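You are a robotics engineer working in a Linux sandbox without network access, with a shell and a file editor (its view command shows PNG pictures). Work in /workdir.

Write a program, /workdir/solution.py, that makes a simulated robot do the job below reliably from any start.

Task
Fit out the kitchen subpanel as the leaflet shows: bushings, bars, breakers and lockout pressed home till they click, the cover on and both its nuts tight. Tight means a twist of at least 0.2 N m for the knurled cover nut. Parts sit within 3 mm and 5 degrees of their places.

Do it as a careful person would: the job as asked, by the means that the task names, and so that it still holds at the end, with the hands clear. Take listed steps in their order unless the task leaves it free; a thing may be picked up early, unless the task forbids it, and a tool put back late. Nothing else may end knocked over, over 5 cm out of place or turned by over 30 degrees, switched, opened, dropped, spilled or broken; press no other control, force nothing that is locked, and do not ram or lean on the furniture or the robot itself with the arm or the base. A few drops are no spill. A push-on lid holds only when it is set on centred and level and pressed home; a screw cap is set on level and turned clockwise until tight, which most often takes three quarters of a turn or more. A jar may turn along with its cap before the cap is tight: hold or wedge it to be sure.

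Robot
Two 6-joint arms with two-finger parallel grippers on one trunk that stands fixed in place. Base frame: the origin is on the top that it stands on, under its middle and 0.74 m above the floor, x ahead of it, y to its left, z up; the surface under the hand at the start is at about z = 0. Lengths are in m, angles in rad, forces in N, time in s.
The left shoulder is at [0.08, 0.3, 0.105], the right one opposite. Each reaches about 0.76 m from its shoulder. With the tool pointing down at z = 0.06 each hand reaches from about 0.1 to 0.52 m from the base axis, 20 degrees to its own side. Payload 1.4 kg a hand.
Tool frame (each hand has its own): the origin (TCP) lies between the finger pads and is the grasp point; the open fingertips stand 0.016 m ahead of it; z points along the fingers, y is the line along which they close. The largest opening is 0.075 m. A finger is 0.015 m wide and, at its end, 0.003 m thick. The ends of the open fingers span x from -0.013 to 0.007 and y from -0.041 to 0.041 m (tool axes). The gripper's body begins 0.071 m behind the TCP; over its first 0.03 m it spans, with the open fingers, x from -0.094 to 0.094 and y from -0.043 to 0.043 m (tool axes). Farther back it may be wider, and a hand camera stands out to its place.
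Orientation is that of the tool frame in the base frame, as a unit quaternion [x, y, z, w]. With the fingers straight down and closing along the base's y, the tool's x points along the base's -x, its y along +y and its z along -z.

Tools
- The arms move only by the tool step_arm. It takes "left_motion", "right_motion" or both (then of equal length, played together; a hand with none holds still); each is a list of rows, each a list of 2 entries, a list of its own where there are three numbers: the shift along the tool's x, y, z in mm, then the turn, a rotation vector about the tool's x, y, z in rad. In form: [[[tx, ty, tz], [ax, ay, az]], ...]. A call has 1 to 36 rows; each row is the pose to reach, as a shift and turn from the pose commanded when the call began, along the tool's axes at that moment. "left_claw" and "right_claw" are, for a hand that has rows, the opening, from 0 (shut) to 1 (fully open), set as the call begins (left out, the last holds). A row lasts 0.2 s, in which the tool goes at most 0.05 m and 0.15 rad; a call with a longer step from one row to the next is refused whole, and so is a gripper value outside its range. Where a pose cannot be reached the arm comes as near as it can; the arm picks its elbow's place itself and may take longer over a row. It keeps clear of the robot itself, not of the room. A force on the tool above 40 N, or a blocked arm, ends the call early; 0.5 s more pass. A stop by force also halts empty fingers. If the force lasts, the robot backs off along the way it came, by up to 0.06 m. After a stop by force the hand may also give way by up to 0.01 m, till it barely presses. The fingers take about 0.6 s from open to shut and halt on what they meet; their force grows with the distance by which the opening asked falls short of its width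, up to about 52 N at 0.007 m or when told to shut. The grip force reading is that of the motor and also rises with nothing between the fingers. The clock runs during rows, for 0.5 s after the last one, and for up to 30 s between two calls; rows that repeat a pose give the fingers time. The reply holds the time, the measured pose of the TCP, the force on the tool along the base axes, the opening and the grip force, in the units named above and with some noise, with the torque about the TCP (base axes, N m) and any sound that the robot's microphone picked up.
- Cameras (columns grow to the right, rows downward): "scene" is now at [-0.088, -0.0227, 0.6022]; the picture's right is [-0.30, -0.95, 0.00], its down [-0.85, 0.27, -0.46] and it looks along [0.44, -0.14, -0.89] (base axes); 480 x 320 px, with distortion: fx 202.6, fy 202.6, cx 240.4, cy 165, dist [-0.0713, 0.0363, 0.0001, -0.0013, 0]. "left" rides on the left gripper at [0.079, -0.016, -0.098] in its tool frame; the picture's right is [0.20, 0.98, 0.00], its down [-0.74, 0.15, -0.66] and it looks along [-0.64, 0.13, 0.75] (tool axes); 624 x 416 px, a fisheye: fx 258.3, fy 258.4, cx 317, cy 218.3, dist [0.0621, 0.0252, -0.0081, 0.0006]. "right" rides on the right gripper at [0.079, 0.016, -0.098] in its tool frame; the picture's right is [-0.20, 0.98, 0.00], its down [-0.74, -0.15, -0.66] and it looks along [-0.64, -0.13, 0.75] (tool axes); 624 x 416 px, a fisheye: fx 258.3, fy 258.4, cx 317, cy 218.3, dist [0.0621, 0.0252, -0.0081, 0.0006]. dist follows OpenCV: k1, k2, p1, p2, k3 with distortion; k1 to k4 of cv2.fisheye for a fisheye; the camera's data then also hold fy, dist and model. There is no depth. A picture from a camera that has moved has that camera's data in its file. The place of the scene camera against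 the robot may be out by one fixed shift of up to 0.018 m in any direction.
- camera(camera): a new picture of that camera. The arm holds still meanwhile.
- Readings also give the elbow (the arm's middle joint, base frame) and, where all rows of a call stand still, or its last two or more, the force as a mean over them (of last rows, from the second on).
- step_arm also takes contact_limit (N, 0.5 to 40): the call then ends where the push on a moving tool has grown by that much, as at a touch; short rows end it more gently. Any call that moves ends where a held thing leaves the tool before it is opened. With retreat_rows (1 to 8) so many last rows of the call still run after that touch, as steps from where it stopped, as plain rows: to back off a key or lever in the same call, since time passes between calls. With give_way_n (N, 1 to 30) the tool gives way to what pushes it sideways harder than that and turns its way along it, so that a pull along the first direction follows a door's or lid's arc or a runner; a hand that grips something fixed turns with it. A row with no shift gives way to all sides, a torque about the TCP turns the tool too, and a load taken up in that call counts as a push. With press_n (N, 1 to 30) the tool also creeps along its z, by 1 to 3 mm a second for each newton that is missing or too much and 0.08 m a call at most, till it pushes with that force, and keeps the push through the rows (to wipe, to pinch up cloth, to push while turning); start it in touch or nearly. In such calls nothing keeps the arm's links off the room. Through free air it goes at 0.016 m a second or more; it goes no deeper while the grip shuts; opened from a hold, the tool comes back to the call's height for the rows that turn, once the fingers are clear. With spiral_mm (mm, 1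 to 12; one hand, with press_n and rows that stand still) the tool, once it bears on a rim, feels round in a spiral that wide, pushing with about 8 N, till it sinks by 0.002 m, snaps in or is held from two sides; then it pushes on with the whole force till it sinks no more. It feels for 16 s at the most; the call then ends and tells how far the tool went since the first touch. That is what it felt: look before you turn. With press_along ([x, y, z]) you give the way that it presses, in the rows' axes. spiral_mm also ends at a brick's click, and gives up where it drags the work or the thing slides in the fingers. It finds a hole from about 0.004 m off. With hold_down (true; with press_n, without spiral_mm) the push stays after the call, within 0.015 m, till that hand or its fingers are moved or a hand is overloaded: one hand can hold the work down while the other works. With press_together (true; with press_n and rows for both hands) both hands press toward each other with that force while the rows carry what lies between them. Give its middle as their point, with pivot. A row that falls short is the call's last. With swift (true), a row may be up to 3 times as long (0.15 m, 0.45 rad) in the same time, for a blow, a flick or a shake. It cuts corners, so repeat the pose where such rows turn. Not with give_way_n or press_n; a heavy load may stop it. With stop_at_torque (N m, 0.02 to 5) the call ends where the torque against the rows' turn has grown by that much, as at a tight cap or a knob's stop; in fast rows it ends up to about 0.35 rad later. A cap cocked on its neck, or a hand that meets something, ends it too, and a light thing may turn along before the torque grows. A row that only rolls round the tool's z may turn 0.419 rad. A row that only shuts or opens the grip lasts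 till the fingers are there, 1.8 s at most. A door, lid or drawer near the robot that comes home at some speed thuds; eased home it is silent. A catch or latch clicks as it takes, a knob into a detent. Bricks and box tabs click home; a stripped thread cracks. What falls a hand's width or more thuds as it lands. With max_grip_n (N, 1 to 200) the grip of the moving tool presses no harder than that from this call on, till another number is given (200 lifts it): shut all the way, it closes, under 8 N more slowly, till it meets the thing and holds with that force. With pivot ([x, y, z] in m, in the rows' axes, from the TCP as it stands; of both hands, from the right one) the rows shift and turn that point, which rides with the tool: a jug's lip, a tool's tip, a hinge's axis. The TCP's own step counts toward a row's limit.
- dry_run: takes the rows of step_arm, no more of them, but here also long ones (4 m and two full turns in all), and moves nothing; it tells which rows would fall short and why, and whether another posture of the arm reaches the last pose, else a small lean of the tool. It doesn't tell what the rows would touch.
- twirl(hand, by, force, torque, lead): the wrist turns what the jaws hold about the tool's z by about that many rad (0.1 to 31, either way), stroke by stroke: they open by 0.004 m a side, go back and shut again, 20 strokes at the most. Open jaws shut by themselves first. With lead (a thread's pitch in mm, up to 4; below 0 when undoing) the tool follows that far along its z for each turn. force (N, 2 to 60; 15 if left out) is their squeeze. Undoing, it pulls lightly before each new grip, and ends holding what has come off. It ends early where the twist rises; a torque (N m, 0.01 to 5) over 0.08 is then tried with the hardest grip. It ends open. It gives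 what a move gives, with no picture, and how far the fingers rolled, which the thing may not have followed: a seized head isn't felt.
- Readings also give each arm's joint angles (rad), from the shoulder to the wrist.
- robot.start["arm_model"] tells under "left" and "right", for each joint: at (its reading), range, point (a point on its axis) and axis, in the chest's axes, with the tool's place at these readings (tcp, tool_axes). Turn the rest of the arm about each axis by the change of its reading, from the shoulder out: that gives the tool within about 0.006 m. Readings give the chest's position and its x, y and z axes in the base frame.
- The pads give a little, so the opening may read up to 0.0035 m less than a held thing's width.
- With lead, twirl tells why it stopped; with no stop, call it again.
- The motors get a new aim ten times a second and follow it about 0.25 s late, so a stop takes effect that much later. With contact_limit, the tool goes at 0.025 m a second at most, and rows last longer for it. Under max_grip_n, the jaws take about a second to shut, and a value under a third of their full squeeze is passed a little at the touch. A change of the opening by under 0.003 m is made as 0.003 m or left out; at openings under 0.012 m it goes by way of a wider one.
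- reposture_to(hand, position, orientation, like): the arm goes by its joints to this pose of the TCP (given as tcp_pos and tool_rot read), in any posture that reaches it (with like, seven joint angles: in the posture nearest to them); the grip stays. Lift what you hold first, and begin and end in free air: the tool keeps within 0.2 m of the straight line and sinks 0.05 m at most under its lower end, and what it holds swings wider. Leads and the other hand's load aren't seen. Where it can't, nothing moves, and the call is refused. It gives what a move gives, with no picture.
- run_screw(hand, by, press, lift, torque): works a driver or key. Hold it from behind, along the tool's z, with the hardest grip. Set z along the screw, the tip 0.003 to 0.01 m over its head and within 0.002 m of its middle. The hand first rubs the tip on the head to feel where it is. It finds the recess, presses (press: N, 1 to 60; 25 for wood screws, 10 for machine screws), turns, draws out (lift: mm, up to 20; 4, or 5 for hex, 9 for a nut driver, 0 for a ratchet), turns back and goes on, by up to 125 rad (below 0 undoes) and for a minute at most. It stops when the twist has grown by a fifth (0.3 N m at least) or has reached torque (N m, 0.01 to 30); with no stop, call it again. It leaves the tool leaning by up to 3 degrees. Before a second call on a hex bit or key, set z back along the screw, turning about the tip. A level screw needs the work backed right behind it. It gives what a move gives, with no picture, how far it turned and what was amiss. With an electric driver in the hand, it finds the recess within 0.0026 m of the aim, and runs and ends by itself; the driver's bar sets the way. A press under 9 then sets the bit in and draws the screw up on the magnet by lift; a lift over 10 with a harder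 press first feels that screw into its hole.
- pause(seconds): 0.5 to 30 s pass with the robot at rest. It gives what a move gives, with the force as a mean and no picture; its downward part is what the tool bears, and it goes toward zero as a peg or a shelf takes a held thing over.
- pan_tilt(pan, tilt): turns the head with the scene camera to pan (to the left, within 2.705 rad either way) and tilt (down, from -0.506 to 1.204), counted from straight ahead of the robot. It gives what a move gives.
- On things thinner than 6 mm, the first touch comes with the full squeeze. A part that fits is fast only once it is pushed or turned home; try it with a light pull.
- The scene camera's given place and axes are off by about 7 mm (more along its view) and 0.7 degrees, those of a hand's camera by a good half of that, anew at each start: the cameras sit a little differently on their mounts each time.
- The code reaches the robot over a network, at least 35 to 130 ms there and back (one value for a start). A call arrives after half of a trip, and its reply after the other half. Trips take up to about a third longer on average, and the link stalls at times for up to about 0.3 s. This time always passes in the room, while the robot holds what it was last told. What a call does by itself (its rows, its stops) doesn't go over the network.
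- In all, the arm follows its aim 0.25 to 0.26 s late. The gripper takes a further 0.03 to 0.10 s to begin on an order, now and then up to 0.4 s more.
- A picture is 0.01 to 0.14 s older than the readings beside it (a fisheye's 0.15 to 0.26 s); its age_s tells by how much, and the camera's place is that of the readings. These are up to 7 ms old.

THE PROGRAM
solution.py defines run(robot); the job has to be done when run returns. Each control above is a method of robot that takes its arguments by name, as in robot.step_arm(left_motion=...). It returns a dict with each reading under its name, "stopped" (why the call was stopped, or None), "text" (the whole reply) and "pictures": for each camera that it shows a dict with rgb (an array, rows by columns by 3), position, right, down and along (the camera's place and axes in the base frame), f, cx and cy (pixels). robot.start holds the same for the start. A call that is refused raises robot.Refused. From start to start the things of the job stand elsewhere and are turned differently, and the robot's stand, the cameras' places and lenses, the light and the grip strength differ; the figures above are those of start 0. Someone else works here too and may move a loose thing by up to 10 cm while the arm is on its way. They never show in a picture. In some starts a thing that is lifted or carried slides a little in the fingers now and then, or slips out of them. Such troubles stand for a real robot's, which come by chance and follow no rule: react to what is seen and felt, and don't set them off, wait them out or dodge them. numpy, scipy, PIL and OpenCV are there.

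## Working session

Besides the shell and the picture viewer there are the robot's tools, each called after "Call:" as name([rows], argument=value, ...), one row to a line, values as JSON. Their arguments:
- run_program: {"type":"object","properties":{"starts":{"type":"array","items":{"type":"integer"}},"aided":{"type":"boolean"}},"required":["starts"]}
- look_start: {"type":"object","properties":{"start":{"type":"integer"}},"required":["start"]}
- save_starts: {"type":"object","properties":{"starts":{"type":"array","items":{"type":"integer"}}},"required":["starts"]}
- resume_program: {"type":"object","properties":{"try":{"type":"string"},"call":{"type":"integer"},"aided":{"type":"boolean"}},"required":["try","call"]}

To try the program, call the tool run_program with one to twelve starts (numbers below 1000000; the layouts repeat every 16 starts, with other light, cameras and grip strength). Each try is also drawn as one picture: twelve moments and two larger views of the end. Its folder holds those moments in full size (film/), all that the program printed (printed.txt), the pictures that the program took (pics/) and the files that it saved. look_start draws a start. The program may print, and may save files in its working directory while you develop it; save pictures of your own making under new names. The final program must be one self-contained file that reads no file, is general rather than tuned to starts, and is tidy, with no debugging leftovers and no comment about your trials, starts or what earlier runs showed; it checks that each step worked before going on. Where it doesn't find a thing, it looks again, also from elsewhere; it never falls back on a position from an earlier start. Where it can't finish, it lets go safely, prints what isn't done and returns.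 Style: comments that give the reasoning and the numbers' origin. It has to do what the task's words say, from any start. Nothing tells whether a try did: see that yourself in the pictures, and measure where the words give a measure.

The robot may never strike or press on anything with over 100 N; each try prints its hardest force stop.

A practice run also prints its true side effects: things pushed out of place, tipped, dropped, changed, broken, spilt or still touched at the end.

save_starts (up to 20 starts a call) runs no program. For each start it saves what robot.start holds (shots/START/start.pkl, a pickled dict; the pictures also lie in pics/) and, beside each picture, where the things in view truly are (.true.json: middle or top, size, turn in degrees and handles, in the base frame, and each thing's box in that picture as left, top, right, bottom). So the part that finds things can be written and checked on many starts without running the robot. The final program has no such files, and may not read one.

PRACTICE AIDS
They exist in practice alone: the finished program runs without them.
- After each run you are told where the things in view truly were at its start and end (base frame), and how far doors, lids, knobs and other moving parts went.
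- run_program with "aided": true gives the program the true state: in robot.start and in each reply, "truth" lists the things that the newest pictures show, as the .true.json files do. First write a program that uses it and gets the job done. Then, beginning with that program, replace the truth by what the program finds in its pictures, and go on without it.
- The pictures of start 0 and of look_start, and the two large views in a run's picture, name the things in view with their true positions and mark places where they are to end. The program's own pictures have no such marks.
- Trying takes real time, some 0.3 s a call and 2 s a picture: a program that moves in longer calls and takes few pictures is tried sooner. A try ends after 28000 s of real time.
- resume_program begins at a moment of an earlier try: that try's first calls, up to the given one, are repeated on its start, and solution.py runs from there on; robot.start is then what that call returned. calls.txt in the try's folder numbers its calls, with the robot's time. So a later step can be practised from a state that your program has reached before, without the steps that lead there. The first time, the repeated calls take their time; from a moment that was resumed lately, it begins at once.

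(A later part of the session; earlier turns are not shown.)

```bash
cd /workdir; cat src/d_body.py src/e_arm.py
```

```text
# ----------------------------------------------------------------------------
# The robot's body: where an arm is for given joint angles, and what room it needs.
# ----------------------------------------------------------------------------

class Chain:
    """One arm's kinematics in closed form.  The six angles are: swing about the base, rise of the
    upper arm, bend of the elbow, bend of the wrist, sideways lean and roll of the tool."""

    def __init__(self, model, chest):
        used = [0, 1, 3, 4, 5, 6]  # the model's third joint is fixed
        point, axis = np.array(model["point"])[used] + chest, np.array(model["axis"])[used]
        tool = pose(np.array(model["tcp"]) + chest, Rotation.from_matrix(np.array(model["tool_axes"]).T).as_matrix())
        wrist = point[5] + axis[5] * (axis[5] @ (point[4] - point[5]))  # where the last two axes meet
        self.base, self.wrist = point[0] * (1, 1, 0), apply(inv(tool), wrist)
        out = unit((wrist - self.base) * (1, 1, 0))
        in_plane = np.c_[(np.vstack([point[1:4], wrist]) - self.base) @ out, np.r_[point[1:4, 2], wrist[2]]]
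        self.shoulder, self.links = in_plane[0], np.linalg.norm(np.diff(in_plane, axis=0), axis=1)
        rising = np.cross(out, UP)
        sense = np.sign((axis * [UP, rising, rising, rising, out, -tool[:3, 2]]).sum(1))
        ends = self.solve(tool) + (sense * (np.array(model["range"])[used].T - np.array(model["at"])[used]))
        self.low, self.high = ends.min(0), ends.max(0)

    def solve(self, T):
        """The angles for a tool pose.  Beyond reach the elbow's angle passes its limit."""
        x, y, z = T[:3, :3] @ self.wrist + T[:3, 3] - self.base
        swing = math.atan2(y, x)
        M = rot(-swing * UP) @ T[:3, :3] * (-1, 1, -1)
        lean, side, roll = math.atan2(-M[0, 2], M[2, 2]), -math.asin(np.clip(M[1, 2], -1, 1)), math.atan2(M[1, 0], M[1, 1])
        a, b, c = self.links
        r, h = math.hypot(x, y) - c * math.sin(lean) - self.shoulder[0], z + c * math.cos(lean) - self.shoulder[1]
        cosine = (r * r + h * h - a * a - b * b) / (2 * a * b)
        elbow = -math.acos(max(cosine, -1)) if cosine < 1 else cosine - 1
        rise = math.atan2(h, r) - math.atan2(b * math.sin(elbow), a + b * math.cos(elbow))
        return np.array([swing, rise, elbow, lean - rise - elbow, side, roll])

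    def bones(self, q):
        """The shoulder, elbow, wrist joint and wrist centre."""
        slopes = np.cumsum(q[1:4]) - (0, 0, np.pi / 2)
        r = self.shoulder[0] + np.cumsum(np.r_[0, self.links * np.cos(slopes)])
        z = self.shoulder[1] + np.cumsum(np.r_[0, self.links * np.sin(slopes)])
        return self.base + np.c_[r * math.cos(q[0]), r * math.sin(q[0]), z]

    def tool(self, q):
        R = rot(UP * q[0]) @ rot((0, -q[1:4].sum(), 0)) @ rot((q[4], 0, 0)) @ hand_down(q[5])
        return pose(self.bones(q)[3] - R @ self.wrist, R)

    def slack(self, q):
        """How far the nearest joint is from its limit.  A nearly straight elbow counts as a limit too."""
        return min((q - self.low).min(), (self.high - q).min(), -0.3 - q[2])

    def spheres(self, q):
        """The forearm and the wrist motor, which sticks out ahead: rows of centre and radius."""
        _, elbow, joint, wrist = self.bones(q)
        lean = q[1:4].sum()
        ahead = np.array([math.cos(q[0]) * math.cos(lean), math.sin(q[0]) * math.cos(lean), math.sin(lean)])
        centres = np.vstack([np.linspace(elbow, joint, 7), wrist + np.outer((0, 0.035, 0.07), ahead)])
        return np.c_[centres, np.full(len(centres), 0.043)]


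FULL_OPENING = 0.075
TIP = 16 * MM  # the fingertips stand this far ahead of the TCP

# A finger's cross-sections in tool axes (mm), measured from its outline in the hand cameras:
# z, back edge x, front edge x, and its inner and outer face counted outward from the pad.
FINGER = np.array([(15.3, -4.8, 7, 0, 2.3), (-11.0, -27.3, 7, 0, 7.1), (-50.3, -64.4, 7, 3.2, 23.4),
                   (-71.0, -85.0, 7, 3.2, 30.0)]) * MM


def finger_piece(k, spacing):
    """Points on the skin of the left-hand finger, shut, between two of its cross-sections."""
    points = []
    for z, back, front, inner, outer in np.linspace(FINGER[k], FINGER[k + 1], 2 + int((FINGER[k, 0] - FINGER[k + 1, 0]) / spacing)):
        xs, ys = np.linspace(back, front, 2 + int((front - back) / spacing)), np.linspace(inner, outer, 2 + int((outer - inner) / spacing))
        points += [(x, y, z) for x in xs for y in ys if x in (xs[0], xs[-1]) or y in (ys[0], ys[-1])]
    return np.array(points)


FINGER_PIECES = [finger_piece(0, 4 * MM), finger_piece(1, 6 * MM), finger_piece(2, 12 * MM)]
# The slide that carries the fingers, from the figures given for the gripper's body.
SLIDE = np.array(list(itertools.product(np.linspace(-0.085, 0, 6), np.linspace(-0.06, 0.06, 7), [-0.083])))


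def finger_points(opening):
    return [(piece + (0, opening / 2, 0)) * (1, side, 1) for side in (-1, 1) for piece in FINGER_PIECES]


def finger_outline(opening):
    """Points and directions round the fingers' ends, as their own camera sees them."""
    z, back, front, inner, outer = FINGER[:3].T
    loop = np.vstack([np.c_[front, outer, z][::-1], [(front[0], 0, z[0])], np.c_[back, inner, z]])
    points, directions = [], []
    for side in (-1, 1):
        corners = (loop + (0, opening / 2, 0)) * (1, side, 1)
        for a, b, n, part in zip(corners, corners[1:], (20, 14, 1, 5, 14, 10), (1, 1, 1, 1, 1, 0.6)):
            points.append(a + np.outer((np.arange(n) + 0.5) / n * part, b - a))
            directions.append(np.tile(side * unit(b - a), (n, 1)))
    return np.vstack(points), np.vstack(directions)


def hand_spheres(opening, camera):
    """The hand in tool axes as rows of centre and radius: fingers, slide, motor, camera and its stick."""
    groups = [(np.vstack(finger_points(opening)), 0.0), (SLIDE, 0.013),
              (np.array([(-0.044, 0, z) for z in (-0.11, -0.14)]), 0.04),
              (camera[None, :3, 3] - 0.008 * camera[:3, 2], 0.021),
              (np.linspace(camera[:3, 3] - 0.03 * camera[:3, 2], (-0.03, 0, -0.13), 5), 0.012)]
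    return np.vstack([np.c_[centres, np.full(len(centres), r)] for centres, r in groups])


def placed(T, spheres):
    return np.c_[apply(T, spheres[:, :3]), spheres[:, 3]]


def clearance(spheres, things, enough=0.03):
    """The least distance from the spheres to the things, up to `enough`."""
    least = enough
    for thing in things:
        local = apply(inv(thing.T), spheres[:, :3])
        near = (np.abs(local - thing.shape.middle) - thing.shape.half).max(1) - spheres[:, 3] < least
        if near.any():
            least = min(least, (thing.shape.distance(local[near]) - spheres[near, 3]).min())
    return least


class Calibration:
    """What lies between an arm's readings and where it truly is.  It is fitted to sightings of the
    box, which is screwed to the bench, and of the arm's own fingers."""

    # Sigmas before any sighting.  The cameras' are those given; the joints' cover the stated 2 to 6 degrees.
    SPREAD = np.r_[np.full(6, 2.5 * DEG),         # each joint's offset
                   np.full(4, 1.5 * DEG),         # four joints' sag under the arm's weight
                   spread_of(20, 1, 1, 1)[:3],    # the base's shift against where the box is taken to be
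                   spread_of(5, 5, 0.4, 0.4)]     # the camera's shift and turn on its mount
    UNEXPLAINED = spread_of(0.5, 0.5, 0.15, 0.15)  # what this model leaves over in one sighting

    def __init__(self, chain, camera):
        self.chain, self.given_camera = chain, camera
        self.values = np.zeros(len(self.SPREAD))
        self.sightings, self.fingers = [], None

    def _error(self, q, values):
        rise, slope, lean = np.cumsum(q[1:4])
        levers = (0, math.cos(rise) + math.cos(slope) - 1, math.cos(slope) + math.sin(lean) / 2 - 1,
                  math.sin(lean) * math.cos(q[4]), math.sin(q[4]) * math.cos(lean), 0)
        return values[:6] + np.r_[0, values[6:10], 0] * levers

    def tool(self, q, values=None):
        """Where the tool is when the joints read q."""
        values = self.values if values is None else values
        return shifted(self.chain.tool(q + self._error(q, values)), values[10:13])

    def solve(self, T):
        """What the joints read when the tool is at T."""
        true = self.chain.solve(shifted(T, -self.values[10:13]))
        return true - self._error(true - self._error(true, self.values), self.values)

    def camera(self, values=None):
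        """The camera in tool axes."""
        return moved(self.given_camera, (self.values if values is None else values)[13:])

    def note_box(self, q, view, fit):
        """Keeps one sighting: the box as the camera saw it with the joints at q."""
        seen = inv(view.place) @ fit.T
        self.sightings.append((q, seen, self._weight(seen, fit.information, self.UNEXPLAINED)))

    def note_fingers(self, view, fit):
        seen = inv(view.place) @ fit.T
        self.fingers = (seen, self._weight(seen, fit.information, self.UNEXPLAINED / 3))

    @staticmethod
    def _weight(seen, information, noise):
        """Turns a twist at the camera into errors of unit size."""
        R, p = seen[:3, :3], seen[:3, 3]
        to_camera = np.block([[R, np.cross(p, R.T).T], [np.zeros((3, 3)), R]])
        covariance = to_camera @ np.linalg.inv(information + np.eye(6)) @ to_camera.T + np.diag(noise ** 2)
        return np.linalg.inv(np.linalg.cholesky(covariance))

    def refit(self, box):
        def errors(values):
            camera = self.camera(values)
            rows = [w @ twist_to(self.tool(q, values) @ camera, box @ inv(seen)) for q, seen, w in self.sightings[-40:]]
            rows = [row / (1 + row @ row / 20) ** 0.25 for row in rows]  # a bad sighting must not pull hard
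            if self.fingers:
                rows.append(self.fingers[1] @ twist_to(camera, inv(self.fingers[0])))
            return np.concatenate(rows + [values / self.SPREAD])

        self.values = least_squares(errors, self.values, x_scale=self.SPREAD, method="lm", ftol=1e-3).x


# ----------------------------------------------------------------------------
# Moving an arm.  All poses here are true poses; the calibration turns them into readings.
# ----------------------------------------------------------------------------

class Trouble(Exception):
    """A step didn't go as planned.  The job looks again and retries."""


def ramp(rows):
    """Fractions of a way that would take `rows` rows at full speed, begun and ended gently."""
    for n in itertools.count(1):
        steps = np.minimum(np.minimum(np.arange(n), np.arange(n)[::-1]) + 0.7, 2.5) / 2.5
        if steps.sum() >= rows:
            return np.cumsum(steps) / steps.sum()


class Arm:
    ROW_SHIFT, ROW_TURN = 0.04, 0.13  # a little under what one row may do
    STIFFNESS = 3500.0                # N/m, as measured by pressing on the bench

    def __init__(self, robot, side):
        self.robot, self.side, start = robot, side, robot.start
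        self.chain = Chain(start["arm_model"][side], np.array(start["chest position"]))
        self.snaps = 0  # how often something was heard to snap home
        self.take(start)
        self.aim = self.reading  # the pose last commanded, from which rows are counted
        self.calibration = Calibration(self.chain, inv(self.reading) @ camera_place(start["pictures"][side]))
        self.bias = np.zeros(6)  # added to the joints' aims against their friction
        self.held = self.grasp = None  # the thing in the fingers, in tool axes, and how it was taken
        self.aim_guessed = False

    def take(self, reply):
        turn = Rotation.from_quat(reply[self.side + "_tool_rot"]).as_matrix()
        self.reading = pose(reply[self.side + "_tcp_pos"], turn)
        self.q = self.chain.solve(self.reading)
        self.opening, self.force = reply[self.side + "_width"], np.array(reply[self.side + "_force"])
        self.reply = reply
        self.listen(reply)

    def listen(self, reply):
        heard = [line for line in reply.get("text", "").splitlines() if line.startswith("heard")]
        self.snaps += any("snap" in line or "click" in line for line in heard)

    @property
    def T(self):
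        return self.calibration.tool(self.q)

    def solve(self, T):
        return self.calibration.solve(T)

    def slack(self, T):
        return self.chain.slack(self.solve(T))

    def look(self):
        reply = self.robot.camera(camera=self.side)
        self.listen(reply)
        if "heard" in reply["text"]: dev_print("  note camera", reply["text"])  #DEV
        pic = reply["pictures"][self.side]
        view = self.view_of(pic)
        dev_picture(self, pic, view)  #DEV
        return view

    def view_of(self, pic, q=None):
        """The picture as taken from here, or as it would be with the joints at q and the fingers open."""
        T, opening = (self.T, self.opening) if q is None else (self.calibration.tool(q), FULL_OPENING)
        view = View(pic, T @ self.calibration.camera())
        for points in finger_points(opening) + [np.vstack([SLIDE + (0.01, 0, 0.018), SLIDE - (0, 0, 0.04)])]:
            view.hide(apply(T, points))
        return view

    def find_fingers(self, view):
        """Measures how the camera sits by the dark outline of the empty fingers."""
        P, D = finger_outline(self.opening)
        view = copy.copy(view)
        view.place = self.calibration.given_camera

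        def outline(T):
            normals = view.normals(apply(T, P), D @ T[:3, :3].T)[1]
            return P, normals, np.tile((0.7, 0.0, 0.0), (len(P), 1)), np.ones(len(P))

        fits = [view.adjust(pose(np.array(shift) * MM), spread_of(6, 6, 0.4, 0.4), outline, (16, 10, 6, 4, 2, 2))
                for shift in ((0, 0, 0), (5, 0, 0), (-5, 0, 0), (0, 5, 0), (0, -5, 0))]
        return view, max(fits, key=lambda fit: fit.share)

    def play(self, joints, opening=None, **options):
        """Runs through rows of joint angles.  Returns why it was stopped, or None."""
        if any(self.chain.slack(q) < 0 for q in joints):
            raise Trouble("the way is out of reach")
        for first in range(0, len(joints), 36):
            poses = [self.chain.tool(q) for q in joints[first:first + 36]]
            twists = [twist_to(self.aim, T) for T in poses]
            arguments = {self.side + "_motion": [[list(t[:3] / MM), list(t[3:])] for t in twists], **options}
            if opening is not None:
                arguments[self.side + "_claw"] = float(np.clip(opening / FULL_OPENING, 0, 1))
            self.take(self.robot.step_arm(**arguments))
            self.aim = poses[-1]
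            dev_move(self, arguments)  #DEV
            if self.reply["stopped"] or "out of reach" in self.reply["text"]:
                self.aim, self.bias = self.reading, np.zeros(6)
                return self.reply["stopped"] or "out of reach"
        return None

    def rows_through(self, waypoints, pace=1.0):
        """Rows from the present aim through joint angles, slowing at each."""
        rows, a = [], self.chain.solve(self.aim)
        for b in waypoints:
            poses = [self.chain.tool(q) for q in np.linspace(a, b, 7)]
            steps = np.array([twist_to(A, B) for A, B in zip(poses, poses[1:])]) * 6
            shift, turn = np.linalg.norm(steps[:, :3], axis=1).max(), np.linalg.norm(steps[:, 3:], axis=1).max()
            rows += [a + f * (b - a) for f in ramp(max(shift / self.ROW_SHIFT / pace, turn / self.ROW_TURN))]
            a = b
        return rows

    def rows_to(self, T, pace=0.4):
        """Rows along the straight line to a pose."""
        start = self.calibration.tool(self.chain.solve(self.aim) - self.bias)
        way = twist_to(start, T)
        rows = max(norm(way[:3]) / self.ROW_SHIFT / pace, norm(way[3:]) / self.ROW_TURN)
        return [self.solve(blend(start, T, f)) + self.bias for f in ramp(rows)]

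    def free_move(self, rows, opening=None, rest=1):
        """A move that should touch nothing."""
        stopped = self.play(rows + rows[-1:] * rest, opening)
        if stopped:
            raise Trouble(f"the {self.side} arm was stopped: {stopped}")
        if np.abs(self.chain.solve(self.aim) - self.q).max() > 0.025:  # more than friction leaves
            self.aim = self.reading
        elif self.aim_guessed:
            self.aim = pose(self.reading[:3, 3], self.aim[:3, :3])
        self.aim_guessed = False

    def follow(self, waypoints, opening=None, pace=1.0):
        self.bias = np.zeros(6)
        self.free_move(self.rows_through(waypoints, pace), opening)

    def line(self, T, opening=None, pace=0.4, rest=1):
        self.free_move(self.rows_to(T, pace), opening, rest)

    def settle(self, T, point=(0, 0, 0), within=0.7 * MM):
        """Friction leaves the joints a few mrad short, so their aims are nudged until the given
        point of the tool stands where it should.  Height matters less than place."""
        for _ in range(4):
            off = (apply(T, point) - apply(self.T, point)) * (1, 1, 0.6)
            if norm(off) < within and norm(twist_to(self.T, T)[3:]) < 0.7 * DEG:
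                break
            self.bias = np.clip(self.bias + 0.8 * (self.solve(T) - self.q), -0.02, 0.02)
            self.line(T, rest=0)

    def grip(self, opening, rows=4):
        """Opens or shuts the fingers where the hand stands."""
        return self.play([self.chain.solve(self.aim)] * rows, opening)

    def press(self, force, seconds, down=-UP, **options):
        """Creeps along `down` till it pushes with that force."""
        along = list(self.T[:3, :3].T @ down)
        if not self.play([self.chain.solve(self.aim)] * round(seconds / 0.2), press_n=force, press_along=along, **options):
            # The creep stays in the commanded pose, by an amount that isn't told.
            down = self.aim[:3, :3] @ along
            sunk = (self.reading[:3, 3] - self.aim[:3, 3]) @ down + max(0, -self.force @ down) / self.STIFFNESS
            self.aim, self.aim_guessed = shifted(self.aim, down * sunk), True

    def nudge(self, shift):
        """Moves the aim, and with it the push if the tool is against something."""
        return self.play([self.chain.solve(shifted(self.aim, shift))] * 3)

    def twirl(self, **options):
        self.take(self.robot.twirl(hand=self.side, **options))
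        self.aim, self.bias, self.aim_guessed = self.reading, np.zeros(6), True
        dev_move(self, options)  #DEV
        return self.reply["text"]

    def spheres(self, q, hand):
        """The whole arm at the joint angles q, given the hand's spheres in tool axes."""
        return np.vstack([placed(self.calibration.tool(q), hand), self.chain.spheres(q)])

    def hand(self, opening=None, held=None):
        """The hand's spheres, with those of a thing in it."""
        hand = hand_spheres(self.opening if opening is None else opening, self.calibration.camera())
        if held is None:
            return hand
        points = apply(held.T, held.shape.edges(UP)[0][::2])
        return np.vstack([hand, np.c_[points, np.zeros(len(points))]])
```

```bash
cd /workdir; cat src/f_route.py src/g_grasp.py src/h_world.py
```

```text
# ----------------------------------------------------------------------------
# Ways through the air.
# ----------------------------------------------------------------------------

SLACK = 0.06         # planned postures keep this far from the joints' limits, for calibration to use up
CRUISE = 90 * MM     # above the studs and every loose part, wherever someone may have put it
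MARGIN = 10 * MM     # kept from everything on the way
TIPS = UP * TIP      # between the fingertips, in tool axes


def lowest(spheres):
    return (spheres[:, 2] - spheres[:, 3]).min()


def lifted(arm, q, hand, height):
    """Joint angles with all of the hand above `height`: straight up while the wrist allows it,
    then by the shoulder, which lets the tool lean outward."""
    for _ in range(80):
        missing = height - lowest(placed(arm.calibration.tool(q), hand))
        if missing < 0.5 * MM:
            break
        up = arm.solve(raised(arm.calibration.tool(q), min(missing, 0.01)))
        q = up if arm.chain.slack(up) > min(2 * SLACK, arm.chain.slack(q)) else q + (0, 0.02, 0, 0, 0, 0)
    return q


def tucked(arm, q):
    """The hand drawn in toward the arm's base, with the same swing and roll."""
    out = np.array([math.cos(q[0]), math.sin(q[0])])
    inward = arm.chain.solve(pose(np.r_[arm.chain.base[:2] + 0.2 * out, 0.16], hand_down(q[0])))
    return np.r_[q[0], inward[1:5], q[5]]


def room(arm, q, hand, things, enough=0.03):
    """How far the arm stays from the things and the bench."""
    spheres = arm.spheres(q, hand)
    return min(clearance(spheres, things, enough), lowest(spheres))


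def route(arm, goal, things, hand=None):
    """Waypoints to the joint angles `goal`, as low and direct as is clear, or None."""
    hand, start = arm.hand(held=arm.held) if hand is None else hand, arm.q
    ends = [(arm.calibration.tool(q)[:3, 3], room(arm, q, hand, things) - 1.5 * MM) for q in (start, goal)]

    def clear(a, b):
        travel = np.abs(b - a) @ (0.5, 0.5, 0.4, 0.25, 0.2, 0.13)  # each joint's longest lever
        for q in np.linspace(a, b, 2 + int(travel / 0.015)):
            here = arm.calibration.tool(q)[:3, 3]  # near an end that is itself tight, less room will do
            needed = min([MARGIN] + [least + 0.1 * norm(here - end) for end, least in ends])
            if arm.chain.slack(q) < 0.01 or room(arm, q, hand, things, needed + MM) < needed:
                return False
        return True

    def ways():
        if norm((ends[0][0] - ends[1][0])[:2]) < 0.03:
            yield [start, goal]
        for height in CRUISE + np.array([0, 0.025, 0.06, 0.11]):
            up, down = lifted(arm, start, hand, height), lifted(arm, goal, hand, height)
            middle = (up + down) / 2
            sags = lowest(placed(arm.calibration.tool(middle), hand)) < height - 0.008
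            yield [start, up] + [lifted(arm, middle, hand, height)] * int(sags) + [down, goal]
            inward = [lifted(arm, tucked(arm, q), hand, height) for q in (up, down)]
            for via in (inward[:1], inward[1:], inward):
                yield [start, up] + via + [down, goal]

    for way in ways():
        way = [start] + [b for a, b in zip(way, way[1:]) if np.abs(b - a).max() > 1e-4]
        if all(clear(a, b) for a, b in zip(way, way[1:])):
            return way[1:] or [goal]
    return None


def outward(arm, point):
    """The level direction from the arm's base to a point."""
    return unit((point - arm.chain.base)[:2])


def vantage(arm, point, yaw, distance, things, lean=0.0, side=0.0):
    """Joint angles from which the hand's camera, facing `yaw`, has the point in the free part
    of its picture, just before the fingertips; None if there are none."""
    camera, out, hand = arm.calibration.camera()[:3, 3], outward(arm, point), arm.hand(held=arm.held)
    sight = camera + distance * unit(np.array([0.03, 0, 0]) - camera)
    for more in np.arange(lean, 1.2, 0.1):
        R = hand_down(yaw, more * out + side * out[::-1] * (-1, 1))
        q = arm.solve(pose(point - R @ sight, R))
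        if arm.chain.slack(q) > SLACK and lowest(arm.spheres(q, hand)) > CRUISE - 0.008 \
                and room(arm, q, hand, things) > 0.025:
            return q
    return None


def above(arm, T, height, pivot=TIPS):
    """Joint angles with the tool that much above T.  The wrist can't hold it upright high up or
    far out, so it is leaned outward about `pivot` (tool axes) as far as need be."""
    point = apply(T, pivot) + UP * height
    out = outward(arm, point)
    for lean in np.arange(0, 1, 0.015):
        R = rot(lean * np.array([out[1], -out[0], 0])) @ T[:3, :3]
        q = arm.solve(pose(point - R @ pivot, R))
        if arm.chain.slack(q) > SLACK / 2:
            return q
    return None


def climb(arm, T, start, end, pivot=TIPS, pace=0.5):
    """Rows that take the pivot straight up or down, from one height above T to another."""
    ends = [above(arm, T, height, pivot) for height in (start, end)]
    if ends[0] is None or ends[1] is None:
        raise Trouble("the way up or down is out of reach")
    rows = max(abs(end - start) / arm.ROW_SHIFT / pace, 2 * abs((ends[1] - ends[0])[1:4].sum()) / arm.ROW_TURN)
    return [above(arm, T, start + f * (end - start), pivot) + arm.bias for f in ramp(rows)]


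# ----------------------------------------------------------------------------
# The job, and how each part can be held.
# ----------------------------------------------------------------------------

# A part's place in the box, and the heights above it at which the hand stops to look and correct:
# the last is 4 to 5 mm over the first thing that the part can touch.
Step = namedtuple("Step", "kind seat stops")


def step(kind, x, y, z, *stops):
    return Step(kind, flat(x * MM, y * MM, 0, z * MM), [stop * MM for stop in stops])


# The leaflet's pictures 2 to 9, in their order.  Breakers go from left to right, screws to the front.
STEPS = [step("bushing", x, y, FLOOR - 10.5, 16) for x, y in HOLES]
STEPS += [step(kind, x, y, 17, 14) for kind, (x, y) in HOLDERS.items()]
STEPS += [step("main", RAIL_X, 3 * PITCH, RAIL_FLOOR, 50, 16)]
STEPS += [step(kind, RAIL_X, (1.5 - k) * PITCH, RAIL_FLOOR, 62, 16)
          for k, kind in enumerate(("yellow", "blue", "white", "yellow", "yellow", "blue"))]
STEPS += [step("cover", 0, 0, RIM, 34, 18)]
STEPS += [step("nut", x, y, RIM + 3, 16) for x, y in STUDS]
STEPS += [step("lockout", RAIL_X - 10, 3 * PITCH, RAIL_FLOOR + 56, 17)]

# Where along the part's x the pads bear and between which heights (mm), its width there, the ways
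# the hand may face (degrees against the part), a cost that ranks the grips, how far each open finger
# stands off (mm), and whether the fingertips first come to rest on the part at the lower height.
Grip = namedtuple("Grip", "x low top width yaws cost play rests", defaults=(0.0, 8.0, False))
ACROSS_Y, ACROSS_X, ANY_WAY = (0, 180), (90, -90), range(-180, 180, 15)
# Seated breakers are 3 mm apart, too little for a finger, so they go in by the handle.  The tips then
# rest on the top, which carries the push.
NARROW_BREAKER = [Grip(-9, 56, 67, 11.4, ACROSS_Y, 0, 3.5, True), Grip(0, 44, 56, 46, ACROSS_X, 0.6), Grip(0, 44, 56, 24.8, ACROSS_Y, 0.6)]
BAR = [Grip(0, 15, 21.6, 10.4, ACROSS_X)]
GRIPS = dict(bushing=[Grip(0, 15, 21.3, 29, ANY_WAY)], nut=[Grip(0, 5, 13.7, 25.8, ANY_WAY)],
             neutral=BAR, ground=BAR, yellow=NARROW_BREAKER, blue=NARROW_BREAKER, white=NARROW_BREAKER,
             main=[Grip(0, 44, 56, 52.6, ACROSS_Y), Grip(-9, 56, 67, 39, ACROSS_Y, 0.2, 3.5, True), Grip(0, 44, 56, 46, ACROSS_X, 0.3)],
             cover=[Grip(-13.1, 10, 30, 13.2, ACROSS_X)],
             lockout=[Grip(0, 8, 20, 16, ACROSS_X), Grip(0, 8, 20, 46.8, ACROSS_Y, 0.2)])
# To press a part home from above, the fingertips stand on its top in the same way.
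PRESSES = dict(bushing=Grip(0, 21.3, 23, 19, ANY_WAY), main=Grip(4, 56, 58, 30, (0,)), lockout=Grip(0, 20, 22, 22, ACROSS_Y),
               **dict.fromkeys(("neutral", "ground"), Grip(0, 21.6, 23.6, 30, ACROSS_Y)),
               **dict.fromkeys(("yellow", "blue", "white"), Grip(0, 56, 58, 17, ACROSS_Y)))
PAD = FINGER_PIECES[0][FINGER_PIECES[0][:, 1] == 0] + (0, 0, TIP - FINGER[0, 0])
RELEASE = 3.0  # mm from each finger to the part after letting go

# hold: the tool in the part's axes once it is gripped; reach: the same while the part still stands.
Grasp = namedtuple("Grasp", "grip hold reach cost")


def grasp_of(grip, yaw, lean, side):
    """Leaning about the line of closing lasts till the part is set down.  Leaning sideways
    lasts only till the pads shut and turn the part square to them."""
    R = hand_down(0, (lean, 0))
    pad = PAD @ R.T
    pad[:, 2] += grip.low * MM - pad[:, 2].min()
    bearing = pad[pad[:, 2] <= grip.top * MM].mean(0)
    tool = pose((-bearing[0], 0, grip.low * MM - (PAD @ R.T)[:, 2].min()), R)
    middle = pose(UP * bearing[2])
    tipped = raised(middle @ pose(R=rot((side, 0, 0))) @ inv(middle), 0.4 * abs(side) * grip.width * MM)
    facing = flat(grip.x * MM, 0, yaw)
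    return Grasp(grip, facing @ tool, facing @ tipped @ tool, grip.cost + abs(lean) + 3 * abs(side))


GRASPS = {kind: sorted((grasp_of(grip, yaw * DEG, lean, side) for grip in grips for yaw in grip.yaws
                        for lean in (0, 0.1, 0.2, 0.3, 0.4, 0.5, 0.6, 0.7, 0.78, -0.15, -0.3, -0.45)
                        for side in ((0,) if grip.yaws is ANY_WAY or grip.rests else (0, 0.1, -0.1, 0.2, -0.2, 0.3, -0.3))),
                       key=lambda grasp: grasp.cost) for kind, grips in GRIPS.items()}


def opening_for(grip, play):
    return min((grip.width + 2 * play) * MM, FULL_OPENING)


def awkwardness(arm, T, opening, things, spare=0.0, margin=1.0):
    """A cost for having the hand at T and `spare` above it; infinite if it doesn't reach or fit.
    A plan keeps the full margins, so that there is a part of them left when it is carried out."""
    q = arm.solve(T)
    if min(arm.chain.slack(q), arm.slack(raised(T, spare))) < SLACK * max(margin, 0.55):
        return np.inf
    spheres = arm.spheres(q, arm.hand(opening))
    gap = min(clearance(spheres, things, 8 * MM), lowest(spheres[spheres[:, 3] > 0]))
    return np.inf if gap < 1.5 * MM * margin else 0.5 * (1 - gap / (8 * MM)) + 0.1 * abs(q[5])


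def same_places(kind, T):
    """The poses that a part may have at the place T."""
    period = MARKS[kind].period or 15
    return [T @ flat(0, 0, yaw * DEG) for yaw in range(0, 360, period)]


def best_place(arm, kind, hold, grip, places, things, spare, margin=1.0):
    """The handiest of the places for a part held that way: a cost and the place."""
    return min(((awkwardness(arm, T @ hold, opening_for(grip, RELEASE), things, spare, margin), T) for T in places),
               key=lambda option: option[0])


def best_grasp(arm, part, others, then, under=np.inf):
    """The cheapest grasp of a part, or None.  `then` tells the cost of what is to follow it."""
    best = None
    for grasp in GRASPS[part.kind]:
        if grasp.cost > under:
            break
        cost = grasp.cost + awkwardness(arm, part.T @ grasp.reach, opening_for(grasp.grip, grasp.grip.play), others, 6 * MM)
        if cost < under and (cost := cost + then(grasp)) < under:
            best, under = grasp._replace(cost=cost), cost
    return best


# ----------------------------------------------------------------------------
# What is known about the bench.
# ----------------------------------------------------------------------------

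NEAR = 0.42  # beyond this distance from a hand's camera a part is too few pixels to trust


def upright(T):
    return flat(T[0, 3], T[1, 3], yaw_of(T), T[2, 3])


class World:
    def __init__(self, arms):
        self.robot_parts = [Thing("mast", np.eye(4))] + [Thing("pedestal", pose(arm.chain.base)) for arm in arms]
        self.box = self.leaflet = None
        self.fitted, self.loose = [], []  # the steps done, and the parts that stand about

    def fixed(self):
        return [thing for thing in (self.box, self.leaflet) if thing] + self.robot_parts

    def things(self, but=None):
        return self.fixed() + [part for part in self.loose if part is not but]

    def of_kind(self, kind):
        return [part for part in self.loose if part.kind == kind]

    def add_to_box(self, done):
        """From now on the part counts as a piece of the box."""
        self.fitted.append(done)
        solids = [s._replace(lo=s.lo + step.seat[:3, 3], hi=s.hi + step.seat[:3, 3])
                  for step in self.fitted for s in SHAPES[step.kind].solids]
        self.box = Thing("box", self.box.T, Shape(box_solids() + solids, 4 * MM))

    def missing(self, held=()):
        """The kinds of which fewer are known than the job still needs."""
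        kinds = [step.kind for step in STEPS if not any(step is done for done in self.fitted)]
        # The gaudy kinds first: once known, they can't be taken for pale or dark ones.
        order = ("yellow", "blue", "bushing", "lockout", "ground", "cover", "white", "main", "neutral", "nut")
        return [kind for kind in order if len(self.of_kind(kind)) + held.count(kind) < kinds.count(kind)]

    def first_sight_of_box(self, view, turns):
        """The best fit of the box in a view whose camera may be centimetres and degrees off."""
        finder, best = Finder(view), Fit(None, None, 0.0, 0)
        guesses = [g for patch in finder.patches("box", [], 3) for g in finder.poses_at("box", patch, [], turns)]
        mark = pose(np.array(MARKS["box"].middle) * MM)
        for _, T in sorted(guesses, key=lambda guess: -guess[0])[:3]:
            if not view.lens.fisheye:
                fits = [view.fit(Thing("box", T), [], spread_of(15, 2, 0.7, 5), (4, 3, 2, 2))]
            else:
                starts = [T @ mark @ pose(R=rot(np.array(tilt) * DEG)) @ inv(mark)
                          for tilt in ((0, 0, 0), (4, 0, 0), (-4, 0, 0), (0, 4, 0), (0, -4, 0))]
                fits = (view.fit(Thing("box", S), [], spread_of(20, 15, 5, 5), (16, 16, 12, 8, 5, 3, 2, 2)) for S in starts)
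            for fit in fits:
                if fit.count > 150 and fit.share > best.share:
                    best = fit
                if best.share > 0.62:
                    return best
        return best if best.share > 0.5 else None

    def see_box(self, arm, view, held=()):
        """Where the box seems to be in this view, which also goes into the arm's calibration."""
        for reaches in ((8, 5, 3, 2, 2), (20, 14, 10, 6, 4, 2, 2)):
            fit = view.fit(self.box, self.things()[1:] + list(held), spread_of(6, 6, 1.5, 1.5), reaches)
            dev_print("    box", round(fit.share, 2), fit.count, (twist_to(self.box.T, fit.T) * TW).round(1))  #DEV
            if fit.share > 0.5 and fit.count > 100:
                arm.calibration.note_box(arm.q, view, fit)
                return fit.T
        return None

    @staticmethod
    def note(part, finder, others):
        finder.face(part, others)
        part.T, part.seen_in = upright(part.T), finder.view

    def update(self, view, held=()):
        """Refits the loose parts in view, forgets those that are gone and seeks those not known."""
        finder, eye, held = Finder(view), view.place[:3, 3], list(held)
        if self.leaflet:
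            fit = view.fit(self.leaflet, self.things()[:1] + self.loose, spread_of(8, 2, 0.3, 2), (8, 5, 3, 2))
            if fit.share > 0.5 and fit.count > 30 and norm(self.leaflet.middle - eye) < NEAR:
                self.leaflet.T = upright(fit.T)
        for part in sorted(self.loose, key=lambda part: norm(part.middle - eye)):
            distance, others = norm(part.middle - eye), self.things(part) + held
            if distance > NEAR or len(view.outline(part, others)[0]) < 40:
                continue
            mark, fit = finder.refind(part, others)
            dev_print("    see", part.kind, round(mark, 2), round(fit.share, 2), fit.count, round(distance, 2), (twist_to(part.T, fit.T) * TW).round(1)) if mark < 0.5 else 0  #DEV
            if mark > 0.5:
                part.T = fit.T
                self.note(part, finder, others)
            elif mark < 0.35 and (fit is None or fit.share < 0.55):
                self.loose.remove(part)
        for kind in self.missing([thing.kind for thing in held]):
            for part in finder.search(kind, self.things() + held, NEAR):
                if kind in self.missing([thing.kind for thing in held]):
                    self.note(part, finder, self.things() + held)
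                    self.loose.append(part)
                    dev_print("    new", kind, part.T[:3, 3].round(3), round(yaw_of(part.T) / DEG))  #DEV
```

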